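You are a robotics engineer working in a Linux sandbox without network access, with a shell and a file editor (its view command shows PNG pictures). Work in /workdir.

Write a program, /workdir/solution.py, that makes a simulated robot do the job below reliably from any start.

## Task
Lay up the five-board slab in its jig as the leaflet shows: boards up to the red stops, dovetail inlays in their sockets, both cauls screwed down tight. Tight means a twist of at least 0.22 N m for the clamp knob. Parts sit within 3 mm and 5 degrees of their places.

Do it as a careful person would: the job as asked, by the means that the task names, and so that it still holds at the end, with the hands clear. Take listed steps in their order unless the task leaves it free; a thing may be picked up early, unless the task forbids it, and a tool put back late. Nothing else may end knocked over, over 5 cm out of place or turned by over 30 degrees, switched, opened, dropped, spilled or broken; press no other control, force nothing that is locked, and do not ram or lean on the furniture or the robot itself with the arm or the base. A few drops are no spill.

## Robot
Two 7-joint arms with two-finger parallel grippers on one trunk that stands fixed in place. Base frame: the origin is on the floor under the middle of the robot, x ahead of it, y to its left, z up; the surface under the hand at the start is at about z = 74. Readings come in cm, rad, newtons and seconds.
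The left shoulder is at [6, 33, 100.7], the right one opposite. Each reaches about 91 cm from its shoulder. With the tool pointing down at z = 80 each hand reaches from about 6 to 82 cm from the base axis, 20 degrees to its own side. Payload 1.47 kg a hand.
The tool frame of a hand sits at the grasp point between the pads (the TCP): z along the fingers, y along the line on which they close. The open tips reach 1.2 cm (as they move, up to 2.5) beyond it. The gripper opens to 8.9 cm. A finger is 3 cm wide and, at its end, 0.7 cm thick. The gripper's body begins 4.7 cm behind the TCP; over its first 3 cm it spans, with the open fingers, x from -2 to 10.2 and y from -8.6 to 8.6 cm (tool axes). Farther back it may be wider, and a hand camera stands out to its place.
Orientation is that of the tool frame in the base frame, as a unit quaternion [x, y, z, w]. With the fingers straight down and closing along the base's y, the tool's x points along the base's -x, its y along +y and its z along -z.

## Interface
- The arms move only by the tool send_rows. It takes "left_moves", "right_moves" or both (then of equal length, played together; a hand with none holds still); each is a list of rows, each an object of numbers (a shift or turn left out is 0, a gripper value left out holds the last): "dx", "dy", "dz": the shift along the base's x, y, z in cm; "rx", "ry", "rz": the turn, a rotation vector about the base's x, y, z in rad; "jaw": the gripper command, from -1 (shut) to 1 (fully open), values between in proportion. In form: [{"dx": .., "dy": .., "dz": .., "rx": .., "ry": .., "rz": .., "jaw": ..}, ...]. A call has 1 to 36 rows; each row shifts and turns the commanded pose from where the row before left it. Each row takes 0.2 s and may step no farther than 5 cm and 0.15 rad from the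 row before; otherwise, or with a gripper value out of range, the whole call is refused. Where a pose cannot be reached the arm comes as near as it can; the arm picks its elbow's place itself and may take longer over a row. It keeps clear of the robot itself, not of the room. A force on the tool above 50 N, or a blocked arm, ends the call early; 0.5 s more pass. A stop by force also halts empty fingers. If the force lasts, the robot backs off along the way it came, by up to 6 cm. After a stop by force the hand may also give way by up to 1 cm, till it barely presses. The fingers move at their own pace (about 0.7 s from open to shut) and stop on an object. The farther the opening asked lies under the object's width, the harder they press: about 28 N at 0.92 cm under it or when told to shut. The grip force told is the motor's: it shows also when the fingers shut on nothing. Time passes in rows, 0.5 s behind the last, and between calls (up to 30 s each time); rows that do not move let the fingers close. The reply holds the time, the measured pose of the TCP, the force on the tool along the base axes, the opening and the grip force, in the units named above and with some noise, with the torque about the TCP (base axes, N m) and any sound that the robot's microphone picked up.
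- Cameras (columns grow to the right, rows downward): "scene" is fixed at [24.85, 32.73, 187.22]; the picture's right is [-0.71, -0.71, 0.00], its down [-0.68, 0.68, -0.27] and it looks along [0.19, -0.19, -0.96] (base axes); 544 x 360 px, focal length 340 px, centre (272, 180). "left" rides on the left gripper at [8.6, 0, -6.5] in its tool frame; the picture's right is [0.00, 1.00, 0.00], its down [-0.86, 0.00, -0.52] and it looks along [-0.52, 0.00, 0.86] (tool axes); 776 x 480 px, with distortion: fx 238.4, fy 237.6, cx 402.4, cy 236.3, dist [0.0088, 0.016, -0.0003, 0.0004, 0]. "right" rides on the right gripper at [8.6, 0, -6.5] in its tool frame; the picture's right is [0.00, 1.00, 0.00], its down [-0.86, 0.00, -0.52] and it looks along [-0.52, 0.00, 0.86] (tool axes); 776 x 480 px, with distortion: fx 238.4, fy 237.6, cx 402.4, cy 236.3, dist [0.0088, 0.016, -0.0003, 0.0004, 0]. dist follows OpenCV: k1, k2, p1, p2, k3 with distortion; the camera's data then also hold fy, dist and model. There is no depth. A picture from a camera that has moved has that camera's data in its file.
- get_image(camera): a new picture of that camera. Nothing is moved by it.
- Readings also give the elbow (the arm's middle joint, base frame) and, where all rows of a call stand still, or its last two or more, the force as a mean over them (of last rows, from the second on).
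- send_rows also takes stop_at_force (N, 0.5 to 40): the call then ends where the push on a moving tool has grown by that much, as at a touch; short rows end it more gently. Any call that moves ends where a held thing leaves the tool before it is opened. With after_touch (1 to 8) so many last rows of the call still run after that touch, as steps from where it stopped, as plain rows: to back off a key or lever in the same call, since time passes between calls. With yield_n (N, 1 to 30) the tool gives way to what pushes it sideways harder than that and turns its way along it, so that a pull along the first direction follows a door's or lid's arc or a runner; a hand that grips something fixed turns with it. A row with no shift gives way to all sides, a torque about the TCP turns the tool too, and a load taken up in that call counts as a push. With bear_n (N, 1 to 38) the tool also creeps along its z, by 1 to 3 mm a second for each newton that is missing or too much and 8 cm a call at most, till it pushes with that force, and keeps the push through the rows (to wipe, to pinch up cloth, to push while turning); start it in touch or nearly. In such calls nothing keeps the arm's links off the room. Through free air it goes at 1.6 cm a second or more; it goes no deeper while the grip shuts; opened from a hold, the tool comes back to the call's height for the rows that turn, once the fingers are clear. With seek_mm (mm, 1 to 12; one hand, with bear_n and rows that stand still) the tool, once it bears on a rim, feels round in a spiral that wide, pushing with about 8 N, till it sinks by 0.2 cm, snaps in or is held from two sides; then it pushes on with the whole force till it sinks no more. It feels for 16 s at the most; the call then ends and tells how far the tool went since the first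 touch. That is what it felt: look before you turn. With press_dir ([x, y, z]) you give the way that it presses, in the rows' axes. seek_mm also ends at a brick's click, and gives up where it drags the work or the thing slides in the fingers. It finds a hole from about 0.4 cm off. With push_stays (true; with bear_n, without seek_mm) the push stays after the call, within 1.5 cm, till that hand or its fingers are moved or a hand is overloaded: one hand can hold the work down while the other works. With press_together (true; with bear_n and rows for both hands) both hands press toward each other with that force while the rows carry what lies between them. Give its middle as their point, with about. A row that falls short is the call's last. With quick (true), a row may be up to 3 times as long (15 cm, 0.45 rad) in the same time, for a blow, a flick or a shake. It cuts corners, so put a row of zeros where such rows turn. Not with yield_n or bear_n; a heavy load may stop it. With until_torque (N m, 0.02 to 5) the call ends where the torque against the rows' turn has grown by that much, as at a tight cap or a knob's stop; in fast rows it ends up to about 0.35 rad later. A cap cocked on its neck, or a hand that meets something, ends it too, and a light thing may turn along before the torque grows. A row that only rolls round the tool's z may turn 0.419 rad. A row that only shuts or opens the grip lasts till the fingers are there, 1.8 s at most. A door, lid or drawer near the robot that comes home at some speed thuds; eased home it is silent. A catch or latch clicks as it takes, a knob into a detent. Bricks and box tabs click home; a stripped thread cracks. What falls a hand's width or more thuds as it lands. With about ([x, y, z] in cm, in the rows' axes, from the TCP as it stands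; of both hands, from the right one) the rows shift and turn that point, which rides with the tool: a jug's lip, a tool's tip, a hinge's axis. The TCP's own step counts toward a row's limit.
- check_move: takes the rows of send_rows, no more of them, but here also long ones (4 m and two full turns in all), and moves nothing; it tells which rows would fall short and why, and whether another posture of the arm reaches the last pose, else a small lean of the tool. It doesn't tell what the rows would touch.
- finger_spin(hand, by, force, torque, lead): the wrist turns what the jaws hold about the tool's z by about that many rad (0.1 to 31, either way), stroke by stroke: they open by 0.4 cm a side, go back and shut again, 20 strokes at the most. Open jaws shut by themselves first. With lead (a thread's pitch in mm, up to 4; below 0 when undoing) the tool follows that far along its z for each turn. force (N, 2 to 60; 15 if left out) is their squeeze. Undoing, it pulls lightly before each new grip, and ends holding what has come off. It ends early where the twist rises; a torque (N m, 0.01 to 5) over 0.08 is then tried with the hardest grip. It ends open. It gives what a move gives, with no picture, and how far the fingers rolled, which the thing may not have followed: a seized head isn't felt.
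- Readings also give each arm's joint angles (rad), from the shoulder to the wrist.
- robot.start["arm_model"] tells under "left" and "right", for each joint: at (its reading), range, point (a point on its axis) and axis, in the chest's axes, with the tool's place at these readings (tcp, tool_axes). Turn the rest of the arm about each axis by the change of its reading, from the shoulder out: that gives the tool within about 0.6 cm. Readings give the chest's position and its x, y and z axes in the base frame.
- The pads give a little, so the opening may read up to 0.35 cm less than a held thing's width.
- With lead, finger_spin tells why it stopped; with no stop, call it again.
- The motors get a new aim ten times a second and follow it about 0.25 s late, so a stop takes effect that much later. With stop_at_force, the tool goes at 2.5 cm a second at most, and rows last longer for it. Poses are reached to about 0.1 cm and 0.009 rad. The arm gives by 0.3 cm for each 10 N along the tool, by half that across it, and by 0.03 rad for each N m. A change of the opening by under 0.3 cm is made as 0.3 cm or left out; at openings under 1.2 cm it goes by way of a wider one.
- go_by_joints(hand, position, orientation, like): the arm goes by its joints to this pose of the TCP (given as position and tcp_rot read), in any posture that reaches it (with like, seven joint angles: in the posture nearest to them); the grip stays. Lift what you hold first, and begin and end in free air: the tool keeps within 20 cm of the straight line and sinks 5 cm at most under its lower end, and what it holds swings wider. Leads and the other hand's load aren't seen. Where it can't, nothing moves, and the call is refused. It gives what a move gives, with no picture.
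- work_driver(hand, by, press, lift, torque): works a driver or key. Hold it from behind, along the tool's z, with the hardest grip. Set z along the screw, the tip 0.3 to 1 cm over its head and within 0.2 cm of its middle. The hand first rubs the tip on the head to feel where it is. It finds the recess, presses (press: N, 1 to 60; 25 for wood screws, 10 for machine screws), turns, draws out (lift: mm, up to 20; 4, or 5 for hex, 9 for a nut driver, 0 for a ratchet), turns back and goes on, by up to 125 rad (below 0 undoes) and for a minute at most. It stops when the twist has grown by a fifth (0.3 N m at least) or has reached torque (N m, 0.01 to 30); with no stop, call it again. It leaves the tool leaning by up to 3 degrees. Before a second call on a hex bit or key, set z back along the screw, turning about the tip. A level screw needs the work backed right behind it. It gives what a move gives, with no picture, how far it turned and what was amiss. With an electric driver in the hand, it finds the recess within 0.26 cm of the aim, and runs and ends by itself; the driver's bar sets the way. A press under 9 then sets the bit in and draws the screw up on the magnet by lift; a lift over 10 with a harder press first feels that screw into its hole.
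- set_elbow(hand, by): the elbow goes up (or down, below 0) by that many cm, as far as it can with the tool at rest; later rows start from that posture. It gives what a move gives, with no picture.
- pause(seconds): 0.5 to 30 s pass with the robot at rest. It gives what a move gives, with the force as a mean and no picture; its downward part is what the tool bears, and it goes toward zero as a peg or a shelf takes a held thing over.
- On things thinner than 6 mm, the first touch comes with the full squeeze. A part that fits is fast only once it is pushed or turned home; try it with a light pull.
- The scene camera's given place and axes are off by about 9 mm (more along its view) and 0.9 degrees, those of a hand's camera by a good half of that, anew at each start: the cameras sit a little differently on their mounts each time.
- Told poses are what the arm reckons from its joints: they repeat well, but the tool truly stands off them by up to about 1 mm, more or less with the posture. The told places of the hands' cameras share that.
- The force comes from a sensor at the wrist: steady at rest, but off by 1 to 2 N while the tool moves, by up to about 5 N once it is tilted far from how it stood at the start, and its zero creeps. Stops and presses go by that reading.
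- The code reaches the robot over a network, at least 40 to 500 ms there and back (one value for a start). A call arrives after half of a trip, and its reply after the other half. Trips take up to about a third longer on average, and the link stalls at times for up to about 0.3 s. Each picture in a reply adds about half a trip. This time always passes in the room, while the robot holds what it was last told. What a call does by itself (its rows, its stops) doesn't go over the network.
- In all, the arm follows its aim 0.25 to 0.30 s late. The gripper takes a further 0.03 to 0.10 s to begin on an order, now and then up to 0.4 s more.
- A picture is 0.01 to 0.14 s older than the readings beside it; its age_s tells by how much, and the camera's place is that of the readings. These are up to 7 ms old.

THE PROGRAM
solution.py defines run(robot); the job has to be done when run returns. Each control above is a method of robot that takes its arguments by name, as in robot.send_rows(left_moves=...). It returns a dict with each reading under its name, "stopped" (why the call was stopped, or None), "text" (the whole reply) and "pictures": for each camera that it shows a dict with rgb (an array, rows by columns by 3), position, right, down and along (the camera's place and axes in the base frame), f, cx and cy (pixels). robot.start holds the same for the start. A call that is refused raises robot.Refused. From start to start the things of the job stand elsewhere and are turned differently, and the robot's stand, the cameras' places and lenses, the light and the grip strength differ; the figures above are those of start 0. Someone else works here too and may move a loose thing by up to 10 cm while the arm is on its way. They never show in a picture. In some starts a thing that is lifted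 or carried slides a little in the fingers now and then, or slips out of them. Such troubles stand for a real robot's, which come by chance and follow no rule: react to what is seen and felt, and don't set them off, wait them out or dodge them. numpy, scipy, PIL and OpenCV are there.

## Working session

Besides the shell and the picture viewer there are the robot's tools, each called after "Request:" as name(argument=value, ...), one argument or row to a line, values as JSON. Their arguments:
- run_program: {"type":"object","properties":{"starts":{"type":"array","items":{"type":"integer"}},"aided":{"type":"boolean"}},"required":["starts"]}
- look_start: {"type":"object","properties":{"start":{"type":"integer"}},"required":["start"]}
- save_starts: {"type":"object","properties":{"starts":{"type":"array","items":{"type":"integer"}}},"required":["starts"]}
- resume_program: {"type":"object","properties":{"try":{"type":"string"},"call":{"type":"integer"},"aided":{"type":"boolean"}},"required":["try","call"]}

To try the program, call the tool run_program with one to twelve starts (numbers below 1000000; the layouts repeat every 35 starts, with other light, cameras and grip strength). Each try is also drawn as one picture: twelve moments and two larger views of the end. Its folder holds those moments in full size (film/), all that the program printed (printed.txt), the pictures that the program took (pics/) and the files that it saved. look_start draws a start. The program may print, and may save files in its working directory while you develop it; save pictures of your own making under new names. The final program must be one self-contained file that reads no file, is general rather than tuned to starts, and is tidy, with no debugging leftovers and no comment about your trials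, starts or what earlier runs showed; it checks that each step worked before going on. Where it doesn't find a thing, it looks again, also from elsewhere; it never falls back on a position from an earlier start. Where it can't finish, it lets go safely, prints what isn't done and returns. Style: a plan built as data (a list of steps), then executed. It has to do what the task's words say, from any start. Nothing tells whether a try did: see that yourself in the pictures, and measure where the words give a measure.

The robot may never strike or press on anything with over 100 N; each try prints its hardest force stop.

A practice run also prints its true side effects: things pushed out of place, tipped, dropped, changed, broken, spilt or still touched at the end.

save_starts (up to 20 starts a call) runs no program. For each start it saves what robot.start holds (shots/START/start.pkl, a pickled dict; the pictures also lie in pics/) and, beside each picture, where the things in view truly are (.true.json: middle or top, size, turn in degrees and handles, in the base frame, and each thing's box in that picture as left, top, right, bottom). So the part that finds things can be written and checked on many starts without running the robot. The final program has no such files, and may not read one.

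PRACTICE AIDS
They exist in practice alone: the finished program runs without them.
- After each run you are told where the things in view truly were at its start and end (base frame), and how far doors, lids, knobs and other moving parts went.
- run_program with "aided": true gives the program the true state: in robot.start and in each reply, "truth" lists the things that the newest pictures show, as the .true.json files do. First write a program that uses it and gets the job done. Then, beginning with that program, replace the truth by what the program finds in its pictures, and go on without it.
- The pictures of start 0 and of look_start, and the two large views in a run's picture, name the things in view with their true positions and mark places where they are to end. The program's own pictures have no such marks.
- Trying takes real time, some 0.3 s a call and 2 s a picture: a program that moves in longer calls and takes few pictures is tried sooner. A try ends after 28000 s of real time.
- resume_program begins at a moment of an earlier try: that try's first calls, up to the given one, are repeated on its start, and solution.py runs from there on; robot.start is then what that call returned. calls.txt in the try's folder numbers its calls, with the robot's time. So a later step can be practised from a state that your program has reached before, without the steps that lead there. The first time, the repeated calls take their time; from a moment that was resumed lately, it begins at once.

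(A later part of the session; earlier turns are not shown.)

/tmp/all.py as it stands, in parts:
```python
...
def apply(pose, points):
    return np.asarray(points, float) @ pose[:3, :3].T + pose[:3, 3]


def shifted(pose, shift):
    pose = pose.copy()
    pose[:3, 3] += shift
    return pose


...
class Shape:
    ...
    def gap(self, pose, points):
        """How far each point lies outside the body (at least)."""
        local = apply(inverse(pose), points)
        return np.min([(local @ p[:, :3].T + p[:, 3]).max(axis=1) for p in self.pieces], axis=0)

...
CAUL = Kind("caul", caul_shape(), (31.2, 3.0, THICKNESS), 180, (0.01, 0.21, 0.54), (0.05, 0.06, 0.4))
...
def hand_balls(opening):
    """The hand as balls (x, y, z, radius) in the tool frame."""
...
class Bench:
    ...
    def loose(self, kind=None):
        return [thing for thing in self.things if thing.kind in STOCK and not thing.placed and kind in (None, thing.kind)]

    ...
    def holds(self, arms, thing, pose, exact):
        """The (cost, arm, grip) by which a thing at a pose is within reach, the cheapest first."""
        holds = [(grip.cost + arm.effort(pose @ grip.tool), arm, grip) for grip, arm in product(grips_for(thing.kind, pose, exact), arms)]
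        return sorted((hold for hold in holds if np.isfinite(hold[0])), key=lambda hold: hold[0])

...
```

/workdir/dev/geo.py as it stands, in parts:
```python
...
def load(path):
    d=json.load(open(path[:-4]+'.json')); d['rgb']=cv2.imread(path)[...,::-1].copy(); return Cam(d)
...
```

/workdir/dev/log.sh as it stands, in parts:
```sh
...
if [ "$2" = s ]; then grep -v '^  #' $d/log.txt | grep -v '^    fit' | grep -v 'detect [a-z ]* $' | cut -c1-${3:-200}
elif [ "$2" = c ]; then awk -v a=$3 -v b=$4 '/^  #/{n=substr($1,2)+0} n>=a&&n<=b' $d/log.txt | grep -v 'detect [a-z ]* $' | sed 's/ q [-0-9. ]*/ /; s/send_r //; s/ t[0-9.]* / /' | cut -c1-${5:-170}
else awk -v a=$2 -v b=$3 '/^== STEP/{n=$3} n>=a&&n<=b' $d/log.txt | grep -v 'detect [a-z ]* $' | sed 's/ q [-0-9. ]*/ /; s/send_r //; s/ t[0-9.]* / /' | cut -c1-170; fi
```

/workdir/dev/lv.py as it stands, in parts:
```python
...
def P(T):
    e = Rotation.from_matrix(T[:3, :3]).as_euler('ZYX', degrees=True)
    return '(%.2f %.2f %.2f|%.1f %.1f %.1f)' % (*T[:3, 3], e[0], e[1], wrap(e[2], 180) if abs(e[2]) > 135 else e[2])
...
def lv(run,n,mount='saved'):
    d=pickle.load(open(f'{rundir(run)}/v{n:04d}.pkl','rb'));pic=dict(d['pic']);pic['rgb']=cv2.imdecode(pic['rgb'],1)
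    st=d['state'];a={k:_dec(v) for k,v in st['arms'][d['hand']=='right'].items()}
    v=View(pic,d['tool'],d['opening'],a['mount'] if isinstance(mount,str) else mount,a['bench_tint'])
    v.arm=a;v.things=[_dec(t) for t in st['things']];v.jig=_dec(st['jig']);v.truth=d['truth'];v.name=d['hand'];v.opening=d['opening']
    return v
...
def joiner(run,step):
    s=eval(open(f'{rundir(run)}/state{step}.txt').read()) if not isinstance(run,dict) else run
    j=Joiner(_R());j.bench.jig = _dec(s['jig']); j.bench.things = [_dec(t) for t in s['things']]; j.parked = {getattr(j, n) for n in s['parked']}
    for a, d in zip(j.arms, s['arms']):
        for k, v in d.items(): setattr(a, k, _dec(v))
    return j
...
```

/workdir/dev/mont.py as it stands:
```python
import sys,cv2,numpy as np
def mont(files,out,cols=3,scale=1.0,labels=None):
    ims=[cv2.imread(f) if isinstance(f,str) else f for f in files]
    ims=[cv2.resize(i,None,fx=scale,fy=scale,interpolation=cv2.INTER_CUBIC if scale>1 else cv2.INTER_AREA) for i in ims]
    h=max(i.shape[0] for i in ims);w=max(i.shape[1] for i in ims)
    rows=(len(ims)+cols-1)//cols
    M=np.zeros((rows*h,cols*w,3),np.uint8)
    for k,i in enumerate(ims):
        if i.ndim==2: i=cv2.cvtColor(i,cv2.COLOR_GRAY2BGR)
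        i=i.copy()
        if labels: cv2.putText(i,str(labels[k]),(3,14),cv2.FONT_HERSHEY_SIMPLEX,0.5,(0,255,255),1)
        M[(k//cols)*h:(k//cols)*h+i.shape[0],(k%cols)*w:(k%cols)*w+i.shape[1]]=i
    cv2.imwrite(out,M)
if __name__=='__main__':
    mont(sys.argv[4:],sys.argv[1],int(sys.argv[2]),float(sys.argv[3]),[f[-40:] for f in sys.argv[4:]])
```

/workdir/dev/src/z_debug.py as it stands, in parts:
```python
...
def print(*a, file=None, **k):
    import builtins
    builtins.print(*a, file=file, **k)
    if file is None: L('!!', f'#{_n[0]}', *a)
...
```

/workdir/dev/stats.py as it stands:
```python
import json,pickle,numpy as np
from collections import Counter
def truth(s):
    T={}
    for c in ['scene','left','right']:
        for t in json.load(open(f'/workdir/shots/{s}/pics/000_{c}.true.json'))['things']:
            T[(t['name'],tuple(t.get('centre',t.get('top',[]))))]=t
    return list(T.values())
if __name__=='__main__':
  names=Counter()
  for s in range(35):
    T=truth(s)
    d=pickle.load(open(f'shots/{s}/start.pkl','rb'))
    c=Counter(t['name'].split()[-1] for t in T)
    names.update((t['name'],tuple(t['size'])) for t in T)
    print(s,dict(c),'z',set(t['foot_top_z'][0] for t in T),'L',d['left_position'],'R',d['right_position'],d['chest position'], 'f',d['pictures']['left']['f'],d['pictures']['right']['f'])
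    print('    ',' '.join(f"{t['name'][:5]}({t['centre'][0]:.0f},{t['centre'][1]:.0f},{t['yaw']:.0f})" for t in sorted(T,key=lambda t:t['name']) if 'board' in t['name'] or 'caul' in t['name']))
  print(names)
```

Request:
run_program(
  starts=[0,2,4,6,13,18,8,15],
  aided=true,
)

```text
start 0: the program ran to its end; ended at 1718 s after 983 calls; force stops 0; side effects: none; picture: runs/015_start0/film.png
truly, at the start (base frame, cm): grey slab board middle [45.8, 38.3, 75.0], turned -95.0 degrees; dovetail inlay middle [36.9, -47.8, 75.2], turned -168.0 degrees; dovetail inlay middle [31.8, -22.6, 75.2], turned -141.0 degrees; pink slab board middle [60.9, 38.3, 75.0], turned -93.0 degrees; dovetail inlay middle [72.0, -15.4, 75.2], turned -31.0 degrees; dovetail inlay middle [65.5, -34.0, 75.2], turned 158.0 degrees; cream slab board middle [30.0, 38.7, 75.0], turned -97.0 degrees; dovetail inlay middle [54.8, -24.9, 75.2], turned 22.0 degrees; red slab board middle [53.2, 41.5, 75.0], turned 91.0 degrees; dovetail inlay middle [57.3, -30.7, 75.2], turned 9.0 degrees; dovetail inlay middle [46.6, -24.0, 75.2], turned 69.0 degrees; brown slab board middle [38.0, 39.3, 75.0], turned -92.0 degrees; clamping caul middle [48.0, -7.8, 75.0], turned -96.0 degrees; clamping caul middle [45.5, -15.7, 75.0], turned -90.0 degrees; clamp knob middle [33.7, -28.9, 75.0], turned -156.0 degrees; clamp knob middle [49.5, -39.2, 75.0], turned 98.0 degrees
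truly, at the end (base frame, cm): grey slab board middle [37.8, 10.0, 78.0], turned -90.0 degrees; dovetail inlay middle [53.2, 14.5, 79.2], turned -90.0 degrees; dovetail inlay middle [48.7, 8.7, 79.2], turned -90.0 degrees; pink slab board middle [42.2, 10.0, 78.0], turned -90.0 degrees; dovetail inlay middle [40.0, 7.0, 79.2], turned 90.0 degrees; dovetail inlay middle [40.0, 16.0, 79.2], turned -90.0 degrees; cream slab board middle [46.6, 10.0, 78.0], turned -90.0 degrees; dovetail inlay middle [44.4, 3.9, 79.2], turned 90.0 degrees; red slab board middle [51.0, 10.0, 78.0], turned -90.0 degrees; dovetail inlay middle [44.4, 12.0, 79.2], turned 90.0 degrees; dovetail inlay middle [53.1, 4.9, 79.2], turned 90.0 degrees; brown slab board middle [55.4, 10.0, 78.0], turned -90.0 degrees; clamping caul middle [45.5, -0.5, 80.0], turned -90.0 degrees; clamping caul middle [45.6, 20.6, 80.0], turned -90.0 degrees; clamp knob middle [59.5, 20.5, 82.0], turned -143.0 degrees; clamp knob middle [59.5, -0.5, 82.0], turned 136.0 degrees
lay the brown board: the brown board is no longer where it was
lay the pink board: the pink board slipped out of the fingers
set inlay 2 between pink and grey: the inlay does not go home
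The slab is laid up and clamped.

start 2: the program ran to its end; ended at 1972 s after 1104 calls; force stops 0; side effects: none; picture: runs/015_start2/film.png
truly, at the start (base frame, cm): grey slab board middle [60.2, 34.5, 75.0], turned -87.0 degrees; dovetail inlay middle [47.5, -38.5, 75.2], turned 142.0 degrees; dovetail inlay middle [43.5, -31.2, 75.2], turned 91.0 degrees; pink slab board middle [85.1, 41.5, 75.0], turned -70.0 degrees; dovetail inlay middle [65.2, -39.6, 75.2], turned -131.0 degrees; dovetail inlay middle [57.4, -38.2, 75.2], turned 82.0 degrees; cream slab board middle [43.4, 33.7, 75.0], turned -91.0 degrees; dovetail inlay middle [53.2, -31.1, 75.2], turned -82.0 degrees; red slab board middle [69.0, 28.0, 75.0], turned 93.0 degrees; dovetail inlay middle [73.2, -30.4, 75.2], turned 87.0 degrees; dovetail inlay middle [58.7, -31.3, 75.2], turned 167.0 degrees; brown slab board middle [53.1, 33.3, 75.0], turned -88.0 degrees; clamping caul middle [57.1, -19.1, 75.0], turned -83.0 degrees; clamping caul middle [60.5, -25.7, 75.0], turned -90.0 degrees; clamp knob middle [80.8, -51.6, 75.0], turned 73.0 degrees; clamp knob middle [62.2, -55.3, 75.0], turned 81.0 degrees
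truly, at the end (base frame, cm): grey slab board middle [52.8, 0.0, 78.0], turned -90.0 degrees; dovetail inlay middle [59.4, -6.2, 79.2], turned -90.0 degrees; dovetail inlay middle [68.2, -5.1, 79.2], turned 90.0 degrees; pink slab board middle [57.2, 0.0, 78.0], turned -90.0 degrees; dovetail inlay middle [55.0, -3.0, 79.2], turned -90.0 degrees; dovetail inlay middle [63.7, -1.3, 79.2], turned 90.0 degrees; cream slab board middle [61.6, 0.0, 78.0], turned -90.0 degrees; dovetail inlay middle [59.3, 2.0, 79.2], turned -90.0 degrees; red slab board middle [66.0, 0.0, 78.0], turned -90.0 degrees; dovetail inlay middle [68.2, 4.4, 79.2], turned 90.0 degrees; dovetail inlay middle [55.0, 6.0, 79.2], turned -89.0 degrees; brown slab board middle [70.4, 0.0, 78.0], turned -90.0 degrees; clamping caul middle [60.6, -10.5, 80.0], turned -90.0 degrees; clamping caul middle [60.5, 10.6, 80.0], turned 90.0 degrees; clamp knob middle [46.5, -10.5, 82.0], turned 90.0 degrees; clamp knob middle [46.5, 10.5, 82.0], turned 136.0 degrees
set inlay 2 between brown and red: the inlay is no longer where it was
The slab is laid up and clamped.

start 4: the program ran to its end; ended at 1554 s after 904 calls; force stops 0; side effects: none; picture: runs/015_start4/film.png
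truly, at the start (base frame, cm): grey slab board middle [40.0, 25.1, 75.0], turned -92.0 degrees; dovetail inlay middle [50.6, -37.2, 75.2], turned -44.0 degrees; dovetail inlay middle [34.8, -37.1, 75.2], turned 165.0 degrees; pink slab board middle [62.8, 32.4, 75.0], turned -132.0 degrees; dovetail inlay middle [57.6, -8.9, 75.2], turned 15.0 degrees; dovetail inlay middle [38.3, -42.5, 75.2], turned -61.0 degrees; cream slab board middle [26.2, 27.8, 75.0], turned 87.0 degrees; dovetail inlay middle [37.4, -50.0, 75.2], turned 177.0 degrees; red slab board middle [47.2, 25.3, 75.0], turned 89.0 degrees; dovetail inlay middle [61.2, -57.4, 75.2], turned 174.0 degrees; dovetail inlay middle [55.9, -44.5, 75.2], turned 101.0 degrees; brown slab board middle [33.4, 26.5, 75.0], turned -91.0 degrees; clamping caul middle [36.9, -22.8, 75.0], turned -88.0 degrees; clamping caul middle [40.1, -29.7, 75.0], turned -93.0 degrees; clamp knob middle [59.4, -38.7, 75.0], turned 15.0 degrees; clamp knob middle [48.9, -50.7, 75.0], turned -59.0 degrees
truly, at the end (base frame, cm): grey slab board middle [32.8, -5.0, 78.0], turned -90.0 degrees; dovetail inlay middle [39.4, -11.1, 79.2], turned 90.0 degrees; dovetail inlay middle [39.4, -2.9, 79.2], turned -90.0 degrees; pink slab board middle [37.2, -5.0, 78.0], turned -90.0 degrees; dovetail inlay middle [35.0, -8.0, 79.2], turned 90.0 degrees; dovetail inlay middle [35.0, 1.0, 79.2], turned 90.0 degrees; cream slab board middle [41.6, -5.0, 78.0], turned -90.0 degrees; dovetail inlay middle [48.2, -0.6, 79.2], turned -90.0 degrees; red slab board middle [46.0, -5.0, 78.0], turned -90.0 degrees; dovetail inlay middle [48.2, -10.1, 79.2], turned -90.0 degrees; dovetail inlay middle [43.8, -6.3, 79.2], turned 90.0 degrees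; brown slab board middle [50.4, -5.0, 78.0], turned -90.0 degrees; clamping caul middle [40.6, -15.6, 80.0], turned -90.0 degrees; clamping caul middle [40.6, 5.5, 80.0], turned -90.0 degrees; clamp knob middle [54.5, 5.5, 82.0], turned 49.0 degrees; clamp knob middle [26.5, 5.5, 82.0], turned 1.0 degrees
The slab is laid up and clamped.

start 6: the program ran to its end; ended at 1862 s after 1079 calls; force stops 0; side effects: none; picture: runs/015_start6/film.png
truly, at the start (base frame, cm): grey slab board middle [54.9, 34.2, 75.0], turned -92.0 degrees; dovetail inlay middle [37.3, 5.8, 75.2], turned -15.0 degrees; dovetail inlay middle [55.3, -44.9, 75.2], turned 139.0 degrees; pink slab board middle [78.6, 46.2, 75.0], turned -56.0 degrees; dovetail inlay middle [47.9, -44.1, 75.2], turned -132.0 degrees; dovetail inlay middle [63.3, -26.5, 75.2], turned 166.0 degrees; cream slab board middle [39.6, 37.8, 75.0], turned -95.0 degrees; dovetail inlay middle [55.5, -28.6, 75.2], turned 56.0 degrees; red slab board middle [61.8, 33.7, 75.0], turned 87.0 degrees; dovetail inlay middle [78.8, -32.8, 75.2], turned -130.0 degrees; dovetail inlay middle [39.1, -26.7, 75.2], turned 53.0 degrees; brown slab board middle [47.6, 34.3, 75.0], turned -90.0 degrees; clamping caul middle [52.5, -14.5, 75.0], turned -86.0 degrees; clamping caul middle [55.5, -20.7, 75.0], turned -90.0 degrees; clamp knob middle [46.3, -29.6, 75.0], turned 76.0 degrees; clamp knob middle [43.2, -50.5, 75.0], turned 91.0 degrees
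truly, at the end (base frame, cm): grey slab board middle [47.8, 5.0, 78.0], turned -90.0 degrees; dovetail inlay middle [54.3, 7.0, 79.2], turned -90.0 degrees; dovetail inlay middle [50.0, 11.1, 79.2], turned -90.0 degrees; pink slab board middle [52.2, 5.0, 78.0], turned -90.0 degrees; dovetail inlay middle [63.1, -0.1, 79.2], turned -90.0 degrees; dovetail inlay middle [54.4, -1.2, 79.2], turned -90.0 degrees; cream slab board middle [56.6, 5.0, 78.0], turned -90.0 degrees; dovetail inlay middle [58.7, 3.7, 79.2], turned 90.0 degrees; red slab board middle [61.0, 5.0, 78.0], turned -90.0 degrees; dovetail inlay middle [50.0, 2.0, 79.2], turned -90.0 degrees; dovetail inlay middle [63.1, 9.4, 79.2], turned 90.0 degrees; brown slab board middle [65.3, 5.0, 78.0], turned -90.0 degrees; clamping caul middle [55.5, 15.5, 80.0], turned 90.0 degrees; clamping caul middle [55.6, -5.5, 80.0], turned -90.0 degrees; clamp knob middle [69.5, 15.5, 82.0], turned 91.0 degrees; clamp knob middle [41.5, 15.5, 82.0], turned 106.0 degrees
set inlay 1 between cream and pink: the inlay does not go home
fit the right caul: the caul is no longer where it was
run down the near left knob: the right arm fell short
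The slab is laid up and clamped.

start 13: the program ran to its end; ended at 2030 s after 1104 calls; force stops 0; side effects: none; picture: runs/015_start13/film.png
truly, at the start (base frame, cm): grey slab board middle [59.9, 47.5, 75.0], turned -90.0 degrees; dovetail inlay middle [86.6, -18.7, 75.2], turned 106.0 degrees; dovetail inlay middle [64.1, -22.1, 75.2], turned -98.0 degrees; pink slab board middle [80.3, 28.2, 75.0], turned 85.0 degrees; dovetail inlay middle [78.2, -33.6, 75.2], turned -143.0 degrees; dovetail inlay middle [47.6, -23.1, 75.2], turned 170.0 degrees; cream slab board middle [43.6, 47.9, 75.0], turned -91.0 degrees; dovetail inlay middle [71.1, -32.2, 75.2], turned -176.0 degrees; red slab board middle [68.4, 59.3, 75.0], turned 90.0 degrees; dovetail inlay middle [87.7, -26.9, 75.2], turned 5.0 degrees; dovetail inlay middle [53.8, -33.8, 75.2], turned -57.0 degrees; brown slab board middle [53.4, 46.5, 75.0], turned -91.0 degrees; clamping caul middle [61.2, -2.9, 75.0], turned -96.0 degrees; clamping caul middle [59.8, -15.6, 75.0], turned -96.0 degrees; clamp knob middle [72.0, -23.7, 75.0], turned 57.0 degrees; clamp knob middle [57.7, -25.1, 75.0], turned -44.0 degrees
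truly, at the end (base frame, cm): grey slab board middle [52.8, 15.0, 78.0], turned -90.0 degrees; dovetail inlay middle [63.8, 13.6, 79.2], turned 90.0 degrees; dovetail inlay middle [68.2, 9.8, 79.2], turned -89.0 degrees; pink slab board middle [57.2, 15.0, 78.0], turned -90.0 degrees; dovetail inlay middle [55.0, 12.0, 79.2], turned -90.0 degrees; dovetail inlay middle [68.1, 19.4, 79.2], turned -90.0 degrees; cream slab board middle [61.6, 15.0, 78.0], turned -90.0 degrees; dovetail inlay middle [59.4, 17.0, 79.2], turned -90.0 degrees; red slab board middle [66.0, 15.0, 78.0], turned -90.0 degrees; dovetail inlay middle [55.0, 21.0, 79.2], turned 90.0 degrees; dovetail inlay middle [59.4, 8.8, 79.2], turned 90.0 degrees; brown slab board middle [70.4, 15.0, 78.0], turned -90.0 degrees; clamping caul middle [60.6, 4.5, 80.0], turned -90.0 degrees; clamping caul middle [60.6, 25.5, 80.0], turned 90.0 degrees; clamp knob middle [46.5, 25.5, 82.0], turned 87.0 degrees; clamp knob middle [74.5, 25.5, 82.0], turned -40.0 degrees
The slab is laid up and clamped.

start 18: the program ran to its end; ended at 2322 s after 1233 calls; force stops 0; side effects: none; picture: runs/015_start18/film.png
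truly, at the start (base frame, cm): grey slab board middle [61.0, 39.1, 75.0], turned -95.0 degrees; dovetail inlay middle [42.4, -1.9, 75.2], turned -7.0 degrees; dovetail inlay middle [45.1, -40.7, 75.2], turned -33.0 degrees; pink slab board middle [79.7, 25.1, 75.0], turned 89.0 degrees; dovetail inlay middle [58.4, -26.2, 75.2], turned -86.0 degrees; dovetail inlay middle [60.7, -44.1, 75.2], turned 144.0 degrees; cream slab board middle [45.3, 43.8, 75.0], turned -85.0 degrees; dovetail inlay middle [62.8, -35.6, 75.2], turned -64.0 degrees; red slab board middle [71.6, 42.5, 75.0], turned 94.0 degrees; dovetail inlay middle [80.2, -38.2, 75.2], turned 174.0 degrees; dovetail inlay middle [91.4, -17.5, 75.2], turned -116.0 degrees; brown slab board middle [52.9, 38.3, 75.0], turned -90.0 degrees; clamping caul middle [62.3, -10.7, 75.0], turned -89.0 degrees; clamping caul middle [60.5, -15.7, 75.0], turned -90.0 degrees; clamp knob middle [52.2, -33.2, 75.0], turned 144.0 degrees; clamp knob middle [75.6, -26.1, 75.0], turned 18.0 degrees
truly, at the end (base frame, cm): grey slab board middle [52.8, 10.0, 78.0], turned -90.0 degrees; dovetail inlay middle [68.2, 14.4, 79.2], turned 90.0 degrees; dovetail inlay middle [59.4, 12.1, 79.2], turned 90.0 degrees; pink slab board middle [57.2, 10.0, 78.0], turned -90.0 degrees; dovetail inlay middle [63.8, 8.6, 79.2], turned -90.0 degrees; dovetail inlay middle [59.4, 3.9, 79.2], turned -90.0 degrees; cream slab board middle [61.6, 10.0, 78.0], turned -90.0 degrees; dovetail inlay middle [55.0, 16.0, 79.2], turned 90.0 degrees; red slab board middle [66.0, 10.0, 78.0], turned -90.0 degrees; dovetail inlay middle [55.0, 7.1, 79.2], turned -90.0 degrees; dovetail inlay middle [68.2, 4.8, 79.2], turned -90.0 degrees;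 brown slab board middle [70.4, 10.0, 78.0], turned -90.0 degrees; clamping caul middle [60.5, 20.5, 80.0], turned 90.0 degrees; clamping caul middle [60.6, -0.5, 80.0], turned -90.0 degrees; clamp knob middle [46.5, 20.5, 82.0], turned -178.0 degrees; clamp knob middle [74.5, -0.5, 82.0], turned 6.0 degrees
lay the brown board: the brown board is no longer where it was
run down the far left knob: the knob is not clear in the fingers
The slab is laid up and clamped.

start 8: the program ran to its end; ended at 674 s after 389 calls; force stops 0; side effects: none; picture: runs/015_start8/film.png
truly, at the start (base frame, cm): grey slab board middle [40.9, 49.1, 75.0], turned -86.0 degrees; dovetail inlay middle [43.2, -39.3, 75.2], turned -165.0 degrees; dovetail inlay middle [56.7, -38.0, 75.2], turned -91.0 degrees; pink slab board middle [66.8, 52.5, 75.0], turned -68.0 degrees; dovetail inlay middle [73.0, -13.2, 75.2], turned 24.0 degrees; dovetail inlay middle [21.2, -24.8, 75.2], turned -14.0 degrees; cream slab board middle [24.9, 42.8, 75.0], turned -95.0 degrees; dovetail inlay middle [34.2, -27.1, 75.2], turned -33.0 degrees; red slab board middle [48.7, 46.6, 75.0], turned 93.0 degrees; dovetail inlay middle [55.9, -17.9, 75.2], turned -75.0 degrees; dovetail inlay middle [54.1, -31.5, 75.2], turned 129.0 degrees; brown slab board middle [32.7, 48.3, 75.0], turned -88.0 degrees; clamping caul middle [45.1, -3.3, 75.0], turned 96.0 degrees; clamping caul middle [41.2, -10.9, 75.0], turned -84.0 degrees; clamp knob middle [64.2, -16.3, 75.0], turned -101.0 degrees; clamp knob middle [47.8, -24.8, 75.0], turned -15.0 degrees
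truly, at the end (base frame, cm): grey slab board middle [32.8, 15.0, 78.0], turned -90.0 degrees; dovetail inlay middle [48.1, 19.4, 79.2], turned -90.0 degrees; dovetail inlay middle [43.8, 13.6, 79.2], turned -90.0 degrees; pink slab board middle [37.2, 15.0, 78.0], turned -90.0 degrees; dovetail inlay middle [73.0, -13.2, 75.2], turned 24.0 degrees; dovetail inlay middle [21.2, -24.8, 75.2], turned -14.0 degrees; cream slab board middle [41.6, 15.0, 78.0], turned -90.0 degrees; dovetail inlay middle [34.2, -27.1, 75.2], turned -33.0 degrees; red slab board middle [46.0, 15.0, 78.0], turned -90.0 degrees; dovetail inlay middle [48.2, 9.8, 79.2], turned -90.0 degrees; dovetail inlay middle [54.1, -31.5, 75.2], turned 129.0 degrees; brown slab board middle [50.4, 15.0, 78.0], turned -90.0 degrees; clamping caul middle [45.1, -3.3, 75.0], turned 96.0 degrees; clamping caul middle [41.2, -10.9, 75.0], turned -84.0 degrees; clamp knob middle [64.2, -16.3, 75.0], turned -101.0 degrees; clamp knob middle [47.8, -24.8, 75.0], turned -15.0 degrees
set inlay 1 between cream and pink: the left arm fell short
set inlay 1 between cream and pink: the left arm fell short
set inlay 1 between cream and pink: the left arm fell short
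set inlay 1 between cream and pink: the left arm fell short
set inlay 1 between cream and pink: the left arm fell short
set inlay 1 between cream and pink: the left arm fell short
set inlay 1 between cream and pink: the left arm fell short
set inlay 1 between cream and pink: the left arm fell short
set inlay 1 between cream and pink: the left arm fell short
set inlay 1 between cream and pink: the left arm fell short
Not done: set inlay 1 between cream and pink; set inlay 2 between cream and pink; set inlay 1 between pink and grey; set inlay 2 between pink and grey; push the slab up to the stops; fit the left caul; fit the right caul; run down the far left knob; run down the near left knob; tighten the left knobs; run down the far right knob; run down the near right knob; tighten the right knobs; clear the hands

start 15: the program ran to its end; ended at 1132 s after 664 calls; force stops 0; side effects: none; picture: runs/015_start15/film.png
truly, at the start (base frame, cm): grey slab board middle [56.1, 31.4, 75.0], turned -87.0 degrees; dovetail inlay middle [66.0, -45.2, 75.2], turned 52.0 degrees; dovetail inlay middle [78.8, -33.5, 75.2], turned 175.0 degrees; pink slab board middle [73.9, 28.1, 75.0], turned -98.0 degrees; dovetail inlay middle [68.6, -35.7, 75.2], turned -159.0 degrees; dovetail inlay middle [42.6, -20.6, 75.2], turned 63.0 degrees; cream slab board middle [39.7, 29.9, 75.0], turned -90.0 degrees; dovetail inlay middle [68.1, -19.4, 75.2], turned -99.0 degrees; red slab board middle [64.2, 29.7, 75.0], turned 90.0 degrees; dovetail inlay middle [55.4, -17.7, 75.2], turned 9.0 degrees; dovetail inlay middle [58.2, -36.2, 75.2], turned 147.0 degrees; brown slab board middle [48.0, 31.0, 75.0], turned -94.0 degrees; clamping caul middle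 [73.6, -6.0, 75.0], turned -179.0 degrees; clamping caul middle [54.1, -26.3, 75.0], turned -92.0 degrees; clamp knob middle [85.7, -23.4, 75.0], turned -121.0 degrees; clamp knob middle [47.5, -33.0, 75.0], turned -72.0 degrees
truly, at the end (base frame, cm): grey slab board middle [47.8, 0.0, 78.0], turned -90.0 degrees; dovetail inlay middle [63.2, -5.2, 79.2], turned 90.0 degrees; dovetail inlay middle [50.0, -3.0, 79.2], turned -90.0 degrees; pink slab board middle [52.2, 0.0, 78.0], turned -90.0 degrees; dovetail inlay middle [58.8, -1.4, 79.2], turned -90.0 degrees; dovetail inlay middle [63.2, 4.5, 79.2], turned 91.0 degrees; cream slab board middle [56.6, 0.0, 78.0], turned -90.0 degrees; dovetail inlay middle [54.4, -6.1, 79.2], turned -90.0 degrees; red slab board middle [61.0, 0.0, 78.0], turned -90.0 degrees; dovetail inlay middle [50.0, 6.1, 79.2], turned 90.0 degrees; dovetail inlay middle [54.4, 2.1, 79.2], turned -90.0 degrees; brown slab board middle [65.4, 0.0, 78.0], turned -90.0 degrees; clamping caul middle [73.6, -5.9, 75.0], turned -179.0 degrees; clamping caul middle [55.5, 10.5, 80.0], turned -90.0 degrees; clamp knob middle [85.7, -23.4, 75.0], turned -121.0 degrees; clamp knob middle [47.5, -33.0, 75.0], turned -72.0 degrees
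push the slab up to the stops: the boards are not flush
fit the right caul: no way to grip the caul
fit the right caul: no way to grip the caul
fit the right caul: no way to grip the caul
fit the right caul: the fingers met something above the caul
fit the right caul: the fingers met something above the caul
fit the right caul: no way to grip the caul
fit the right caul: the fingers met something above the caul
fit the right caul: no way to grip the caul
fit the right caul: no way to grip the caul
fit the right caul: no way to grip the caul
Not done: fit the right caul; run down the far left knob; run down the near left knob; tighten the left knobs; run down the far right knob; run down the near right knob; tighten the right knobs; clear the hands
```

```bash
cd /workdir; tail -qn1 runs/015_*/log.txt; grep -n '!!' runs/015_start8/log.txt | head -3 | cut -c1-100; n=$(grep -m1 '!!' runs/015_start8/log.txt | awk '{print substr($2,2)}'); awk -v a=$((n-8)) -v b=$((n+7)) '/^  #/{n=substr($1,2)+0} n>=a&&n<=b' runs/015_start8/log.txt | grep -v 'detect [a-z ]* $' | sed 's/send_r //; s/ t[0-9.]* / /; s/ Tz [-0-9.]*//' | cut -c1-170
```

```text
real 2297 s, cpu 50, pics 107
real 2629 s, cpu 40, pics 112
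real 1265 s, cpu 69, pics 111
real 2982 s, cpu 57, pics 118
real 2624 s, cpu 34, pics 103
real 2034 s, cpu 26, pics 92
real 2582 s, cpu 48, pics 120
real 692 s, cpu 16, pics 47
496:!! #315 set inlay 1 between cream and pink: the left arm fell short
505:!! #323 set inlay 1 between cream and pink: the left arm fell short
514:!! #331 set inlay 1 between cream and pink: the left arm fell short
  #307 r 1 (43.82 13.63 82.87|89.6 -0.4 0.1) F [0.0, -0.2, -0.2] w 3.6 q 0.3 0.7 0.7 1.6 -0.5 1.0 -0.4 
  #308 r 6 (43.78 13.60 82.22|89.6 -0.3 0.2) F [-0.2, -0.8, -0.3] w 3.6 q 0.3 0.7 0.7 1.6 -0.5 1.0 -0.4 
  #309 r 10 stop_at=8 (43.82 13.57 81.66|89.6 -0.4 0.1) F [-0.1, -0.4, 0.5] w 3.6 q 0.3 0.7 0.7 1.6 -0.5 1.0 -0.4 {'stopped': "stopped in row 8 (right hand): touch"}
  #310 r 1 (43.82 13.57 81.66|89.6 -0.4 0.1) F [-0.05, -0.3, 0.3] w 4.49 q 0.3 0.7 0.7 1.6 -0.5 1.0 -0.4 
  #311 r 5 (43.82 13.61 86.20|89.6 -0.4 0.1) F [0.0, -0.1, -0.1] w 4.49 q 0.3 0.7 0.7 1.6 -0.5 1.1 -0.4 
 > release inlay in jig (3.24 -1.31 4.00|180.0 -0.1 0.1)
  #312 r 1 (43.81 13.61 86.15|89.6 -0.4 0.1) F [-0.1, -0.05, -0.04] w 4.49 q 0.3 0.7 0.7 1.6 -0.5 1.1 -0.4 
  #313 PIC right
    fit seat seen 0.85 sup 0.75 [-0.02  0.08 -0.  ] [-0.   0.  -0.6]
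== STEP 13 set inlay 1 between cream and pink after call 313 cpu 15
  #314 r 21 (39.99 -58.07 102.15|89.7 0.0 0.0) F [0.1, -0.3, -0.1] w 4.49 q -0.6 -0.2 -0.0 2.1 -0.0 1.2 -2.2 
  #315 l 24 (14.83 -16.17 84.30|-12.9 -0.1 -0.1) F [-0.1, 0.4, -0.3] w 8.87 q 0.5 0.4 0.9 2.1 -0.4 0.9 1.5 
!! #315 set inlay 1 between cream and pink: the left arm fell short
  #316 l 11 stop_at=15 (14.87 -16.13 84.31|-12.9 -0.1 -0.1) F [-0.1, 0.4, -0.3] w 8.87 q 0.5 0.4 0.9 2.1 -0.4 0.8 1.5 
  #317 l 11 stop_at=15 (14.86 -16.13 84.31|-12.9 -0.1 -0.1) F [-0.2, 0.3, -0.3] w 8.87 q 0.5 0.4 0.9 2.1 -0.4 0.8 1.5 
  #318 l 11 stop_at=15 (14.87 -16.13 84.31|-12.9 -0.1 -0.1) F [-0.1, 0.5, -0.4] w 8.87 q 0.5 0.4 0.9 2.1 -0.4 0.8 1.5 
  #319 l 11 stop_at=15 (14.87 -16.13 84.31|-12.9 -0.1 -0.1) F [0.0, 0.3, -0.3] w 8.87 q 0.5 0.4 0.9 2.1 -0.4 0.8 1.5 
  #320 l 2 (14.87 -16.13 84.31|-12.9 -0.1 -0.1) F [-0.1, 0.39, -0.29] w 8.87 q 0.5 0.4 0.9 2.1 -0.4 0.8 1.5 
  #321 r 1 (40.00 -58.04 102.15|89.7 0.0 0.0) F [0.03, -0.22, 0.02] w 5.68 q -0.6 -0.2 -0.0 2.1 -0.0 1.2 -2.2 
  #322 r 2 (40.00 -58.04 102.15|89.7 0.0 0.0) F [0.05, -0.24, 0.01] w 5.68 q -0.6 -0.2 -0.0 2.1 -0.0 1.2 -2.2 
```

```bash
cd /workdir && cat > dev/at.sh <<'E'
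#!/bin/bash
# at.sh run k before after : log round the k-th trouble (with joints)
f=/workdir/runs/$1/log.txt; n=$(grep '!!' $f | sed -n $2p | awk '{print substr($2,2)}')
awk -v a=$((n-$3)) -v b=$((n+$4)) '/^  #/{n=substr($1,2)+0} n>=a&&n<=b' $f | grep -v 'detect [a-z ]* $' | sed 's/send_r //; s/ t[0-9.]* / /; s/ Tz [-0-9.]*//' | if [ "$5" = q ]; then cat; else sed 's/ q [-0-9. ]*/ /'; fi | cut -c1-190
E
chmod +x dev/at.sh; dev/at.sh 015_start6 3 3 4 q
```

```text
  #669 r 3 (45.79 11.09 87.98|134.8 -0.7 -0.2) F [0.5, -0.2, 0.0] w 3.33 q 3.1 -1.3 -1.6 1.5 -1.2 1.6 -0.9 
  #670 r 1 (45.78 11.09 87.97|134.8 -0.7 -0.2) F [0.53, -0.27, 0.06] w 3.33 q 3.1 -1.3 -1.6 1.5 -1.2 1.6 -0.9 
  #671 PIC right
    fit inspect_load seen 0.74 sup 0.69 [ 0.01  0.01 -0.04] [0. 0. 0.]
 > inspect_load (0.05 -0.00 3.94|90.0 0.0 -0.2)
  #672 r 5 (45.36 11.29 88.05|134.8 -0.4 -0.8) F [0.5, -0.1, 0.2] w 3.33 q 3.1 -1.3 -1.5 1.6 -1.3 1.6 -0.9 
!! #672 run down the near left knob: the right arm fell short
  #673 l 1 (39.95 57.96 102.09|-89.8 -0.1 0.1) F [0.44, 0.46, -0.73] w 5.78 q -0.7 -0.2 0.1 2.1 0.0 1.2 -2.2 
  #674 l 2 (39.95 57.96 102.09|-89.8 -0.1 0.1) F [0.43, 0.46, -0.71] w 5.78 q -0.7 -0.2 0.1 2.1 0.0 1.2 -2.2 
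  #675 r 11 stop_at=15 (45.45 11.22 89.86|134.8 -0.4 -1.0) F [0.6, -0.1, 0.2] w 3.33 q 3.1 -1.2 -1.6 1.5 -1.2 1.5 -0.9 
  #676 r 7 stop_at=15 (45.63 11.05 91.92|134.3 -0.5 -0.9) F [0.5, 0.1, 0.1] w 3.33 q 3.1 -1.1 -1.6 1.5 -1.1 1.5 -0.9 
```

```bash
cd /workdir && grep -m1 -A1 '^ *315' runs/015_start8/calls.txt | cut -c1-300; awk '/^  #/{n=substr($1,2)+0} n>=590&&n<=668 && / send_r r / && $5>7' runs/015_start6/log.txt | sed 's/ t[0-9.]* send_r r / /; s/ F .* q / q /' | cut -c1-90 | tail -14; python3 - <<'E'
import re,glob,numpy as np
for f in sorted(glob.glob('/workdir/runs/015_*/log.txt')):
    t=open(f).read();out=[]
    for h in 'lr':
        Q=np.array([[float(x) for x in m.split()] for m in re.findall(r'send_r '+h+r' .* q ((?:[-0-9.]+ ){7})',t)])
        out.append(f'{h} max|q| {abs(Q).max(0)[[0,2,4,6]]} minq5 {Q[:,5].min()}')
    print(f.split('/')[3],*out,'tidy',t.count('go_by_'))
E
```

```text
315 588.2 s send_rows
316 589.3 s send_rows
  #652 13 (66.56 -35.02 82.68|75.5 -0.0 0.4) q 2.3 -1.0 -2.1 1.5 -0.9 1.2 -0.9 
  #660 13 stop_at=5 (68.69 -26.71 77.05|75.4 -0.2 0.0) q 2.6 -1.1 -2.2 1.4 -0.9 1.1 -0.7 
  #662 11 stop_at=12 (68.75 -26.69 81.62|75.4 -0.2 0.0) q 2.6 -1.0 -2.1 1.4 -0.9 1.2 -0.8 
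  #663 26 (45.70 11.16 87.17|135.3 -0.6 -0.2) q 3.1 -1.3 -1.6 1.6 -1.3 1.6 -0.9 
015_start0 l max|q| [2.7 2.5 1.3 2.8] minq5 0.4 r max|q| [0.8 0.9 0.7 2.5] minq5 0.4 tidy 1
015_start13 l max|q| [1.1 0.9 0.7 2.9] minq5 0.5 r max|q| [2.2 2.  0.8 2.3] minq5 0.2 tidy 1
015_start15 l max|q| [0.7 0.6 0.4 2.3] minq5 0.4 r max|q| [0.6 0.6 0.4 2.2] minq5 0.4 tidy 0
015_start18 l max|q| [1.  1.1 0.7 2.6] minq5 0.5 r max|q| [3.1 2.3 1.8 2.8] minq5 0.2 tidy 2
015_start2 l max|q| [2.3 2.4 1.2 2.7] minq5 0.1 r max|q| [1.  1.  0.7 2.5] minq5 0.3 tidy 0
015_start4 l max|q| [2.2 2.  0.9 2.6] minq5 0.5 r max|q| [3.1 2.1 1.1 2.6] minq5 0.4 tidy 2
015_start6 l max|q| [1.  0.8 0.5 2.5] minq5 0.4 r max|q| [3.1 2.7 1.3 2.5] minq5 0.5 tidy 1
015_start8 l max|q| [1.2 1.3 0.5 2.1] minq5 0.4 r max|q| [2.  2.1 1.  2.3] minq5 0.5 tidy 1
```

```bash
cd /workdir && awk '/^== STEP 19/{p=1} p' runs/015_start15/log.txt | grep -v '^  #' | grep -v 'detect [a-z ]* $' | grep -v 're-observe' | cut -c1-190 | head -14; dev/at.sh 015_start15 5 2 0; dev/at.sh 015_start15 1 0 0 | grep -v ' fit '; grep measure_boards runs/015_start15/log.txt | grep '>' | tail -3 | cut -c1-130
```

```text
== STEP 19 fit the right caul after call 523 cpu 22
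 > relay caul None
 > drag_nearer False
 > slide_clear False
 > lose caul (73.61 -5.86 74.02|-88.8 -0.0 0.0) by miss TRUE [('clamp', [73.6, -6.0, 75.0], -179.0, 0)]
!! #523 fit the right caul: no way to grip the caul
 > look_round caul [73.61 -5.86 76.52] 10 views 3 -> [73.65 -5.91 74.94] (73.65 -5.91 73.94|-89.2 -0.1 0.1) slant 0 sup 0.97 TRUE [('clamp', [73.6, -6.0, 75.0], -179.0, 0)]
 > relay caul None
 > drag_nearer False
 > slide_clear False
 > lose caul (73.64 -6.04 73.94|-89.2 -0.0 0.0) by miss TRUE [('clamp', [73.6, -6.0, 75.0], -179.0, 0)]
!! #538 fit the right caul: no way to grip the caul
 > look_round caul [73.64 -6.04 76.52] 10 views 3 -> [73.64 -5.93 74.91] (73.63 -5.93 73.91|-89.2 0.0 -0.6) slant 1 sup 0.93 TRUE [('clamp', [73.6, -6.0, 75.0], -179.0, 0)]
 > relay caul None
  #568 r 1 (74.38 -3.70 81.74|-90.7 29.6 -2.9) F [-0.08, 0.34, 0.54] w 3.26 
  #569 PIC right
    fit re-pick caul seen 0.71 sup 0.80 col 0.84 [-0.04  0.27]
  #570 r 12 stop_at=5 (74.26 -3.72 78.76|-90.7 29.7 -2.8) F [-0.8, 0.4, 1.5] w 3.26 {'stopped': "stopped in row 10 (right hand): touch"}
 > lose caul (73.12 -5.94 74.45|-89.2 0.0 -92.5) by miss TRUE [('clamp', [73.6, -6.0, 75.0], -179.0, 0)]
!! #570 fit the right caul: the fingers met something above the caul
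  #465 PIC right
 > measure_boards [[-0.1, -0.04], [-0.05, 0.03], [-0.0, 0.02], [0.05, 0.02], [0.05, 0.02]]
!! #465 push the slab up to the stops: the boards are not flush
 > measure_boards [[-0.1, 0.01], [-0.06, 0.01], [-0.03, 0.0], [0.01, 0.01], [0.01, 0.01]]
 > measure_boards [[-0.1, -0.04], [-0.05, 0.03], [-0.0, 0.02], [0.05, 0.02], [0.05, 0.02]]
 > measure_boards [[-0.1, 0.01], [-0.07, -0.02], [-0.03, -0.01], [0.02, -0.0], [0.03, -0.0]]
```

```bash
cd /workdir && cat > /tmp/b.py <<'E'
exec(open('/workdir/dev/lv.py').read())
j=joiner('015_start15',19);b=j.bench;th=b.loose(CAUL)[0];print(P(b.things[1].pose),P(b.jig))
for sh in (0,1.2,2.5):
    p=shifted(th.pose,[sh,0,0]);H=b.holds(j.arms,th,p,False);print(sh,len(H))
    for c,a,g in H[:5]:
        T=p@g.tool;balls=hand_balls(3.8);pts=apply(T,balls[:,:3])
        print('  ',a.name,P(T),[(o.kind.name,round(float((o.kind.shape.gap(o.pose,pts)-balls[:,3]).min()),2),balls[np.argmin(o.kind.shape.gap(o.pose,pts)-balls[:,3])].round(1).tolist()) for o in b.things[:2]])
E
OMP_NUM_THREADS=1 python3 /tmp/b.py; python3 - <<'E'
import sys,pickle;sys.path.insert(0,'/workdir/dev')
from stats import truth
LF=pickle.load(open('/workdir/dev/lf.pkl','rb'))
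for s in range(35):
    J=LF[s][0]
    c=[(round(t['centre'][0]-J[0,3]),round(t['centre'][1]-J[1,3],1),t['yaw']) for t in truth(s) if 'caul' in t['name']]
    if len(c)<2 or any(abs(abs(y)-90)>15 or yy>-17.6 for _,yy,y in c): print(s,[(a,float(b),c) for a,b,c in c])
E
```

```text
(82.23 9.55 74.02|2.6 0.0 -0.0) (55.50 0.06 74.02|-0.2 0.0 0.0)
0 25
   right (73.62 -6.28 76.93|91.2 -10.0 -0.0) [('jig', -0.32, [-1.0, -2.5, 1.3, 0.6]), ('leaflet', 6.0, [0.0, 5.8, -5.4, 1.2])]
   right (73.62 -6.28 76.93|-88.8 10.0 0.0) [('jig', -0.32, [1.0, 2.5, 1.3, 0.6]), ('leaflet', 6.0, [0.0, -5.8, -5.4, 1.2])]
   right (73.73 -11.56 76.75|91.2 0.0 -0.0) [('jig', -1.17, [1.2, -4.0, -5.8, 1.5]), ('leaflet', 6.04, [0.0, 5.8, -5.4, 1.2])]
   right (73.73 -11.56 76.75|-88.8 -0.0 0.0) [('jig', -1.17, [-1.2, 4.0, -5.8, 1.5]), ('leaflet', 6.04, [0.0, -5.8, -5.4, 1.2])]
   right (73.68 -9.28 76.93|91.2 -10.0 -0.0) [('jig', -0.93, [0.0, -4.8, -4.3, 1.2]), ('leaflet', 6.06, [0.0, 5.8, -5.4, 1.2])]
1.2 13
   right (74.83 -6.69 77.07|-88.8 20.0 0.0) [('jig', -0.46, [1.2, 4.0, -5.8, 1.5]), ('leaflet', 4.94, [0.0, -5.8, -5.4, 1.2])]
   right (74.83 -6.69 77.07|91.2 -20.0 -0.0) [('jig', -0.46, [-1.2, -4.0, -5.8, 1.5]), ('leaflet', 4.94, [0.0, 5.8, -5.4, 1.2])]
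   right (74.94 -11.98 76.93|91.2 -10.0 -0.0) [('jig', 0.14, [1.2, -4.0, -5.8, 1.5]), ('leaflet', 5.08, [0.0, 5.8, -5.4, 1.2])]
   right (74.94 -11.98 76.93|-88.8 10.0 0.0) [('jig', 0.14, [-1.2, 4.0, -5.8, 1.5]), ('leaflet', 5.08, [0.0, -5.8, -5.4, 1.2])]
   right (74.89 -9.69 77.07|-88.8 20.0 0.0) [('jig', -0.49, [0.0, 4.8, -4.3, 1.2]), ('leaflet', 5.0, [0.0, -5.8, -5.4, 1.2])]
2.5 4
   right (76.25 -12.39 77.07|-88.8 20.0 0.0) [('jig', 1.61, [0.0, 2.7, -2.2, 1.2]), ('leaflet', 3.93, [0.0, -5.8, -5.4, 1.2])]
   right (76.25 -12.39 77.07|91.2 -20.0 -0.0) [('jig', 1.61, [0.0, -2.7, -2.2, 1.2]), ('leaflet', 3.93, [0.0, 5.8, -5.4, 1.2])]
   right (76.20 -10.07 77.13|91.2 -30.0 -0.0) [('jig', 0.86, [0.0, -5.8, -5.4, 1.2]), ('leaflet', 3.73, [0.0, 5.8, -5.4, 1.2])]
   right (76.25 -12.77 77.13|91.2 -30.0 -0.0) [('jig', 1.63, [0.0, -2.7, -2.2, 1.2]), ('leaflet', 3.79, [0.0, 5.8, -5.4, 1.2])]
5 [(2, -17.2, 92.0), (-3, -26.4, -86.0)]
11 [(-2, -16.8, -93.0), (-2, -27.1, -81.0)]
15 [(18, -6.0, -179.0), (-1, -26.3, -92.0)]
19 [(3, -17.0, -92.0), (3, -23.6, -94.0)]
21 [(-3, -17.5, -92.0), (-1, -24.4, -94.0)]
27 [(0, -17.5, -88.0), (16, -27.0, -91.0)]
34 [(4, -17.4, 89.0), (4, -23.3, -93.0)]
```

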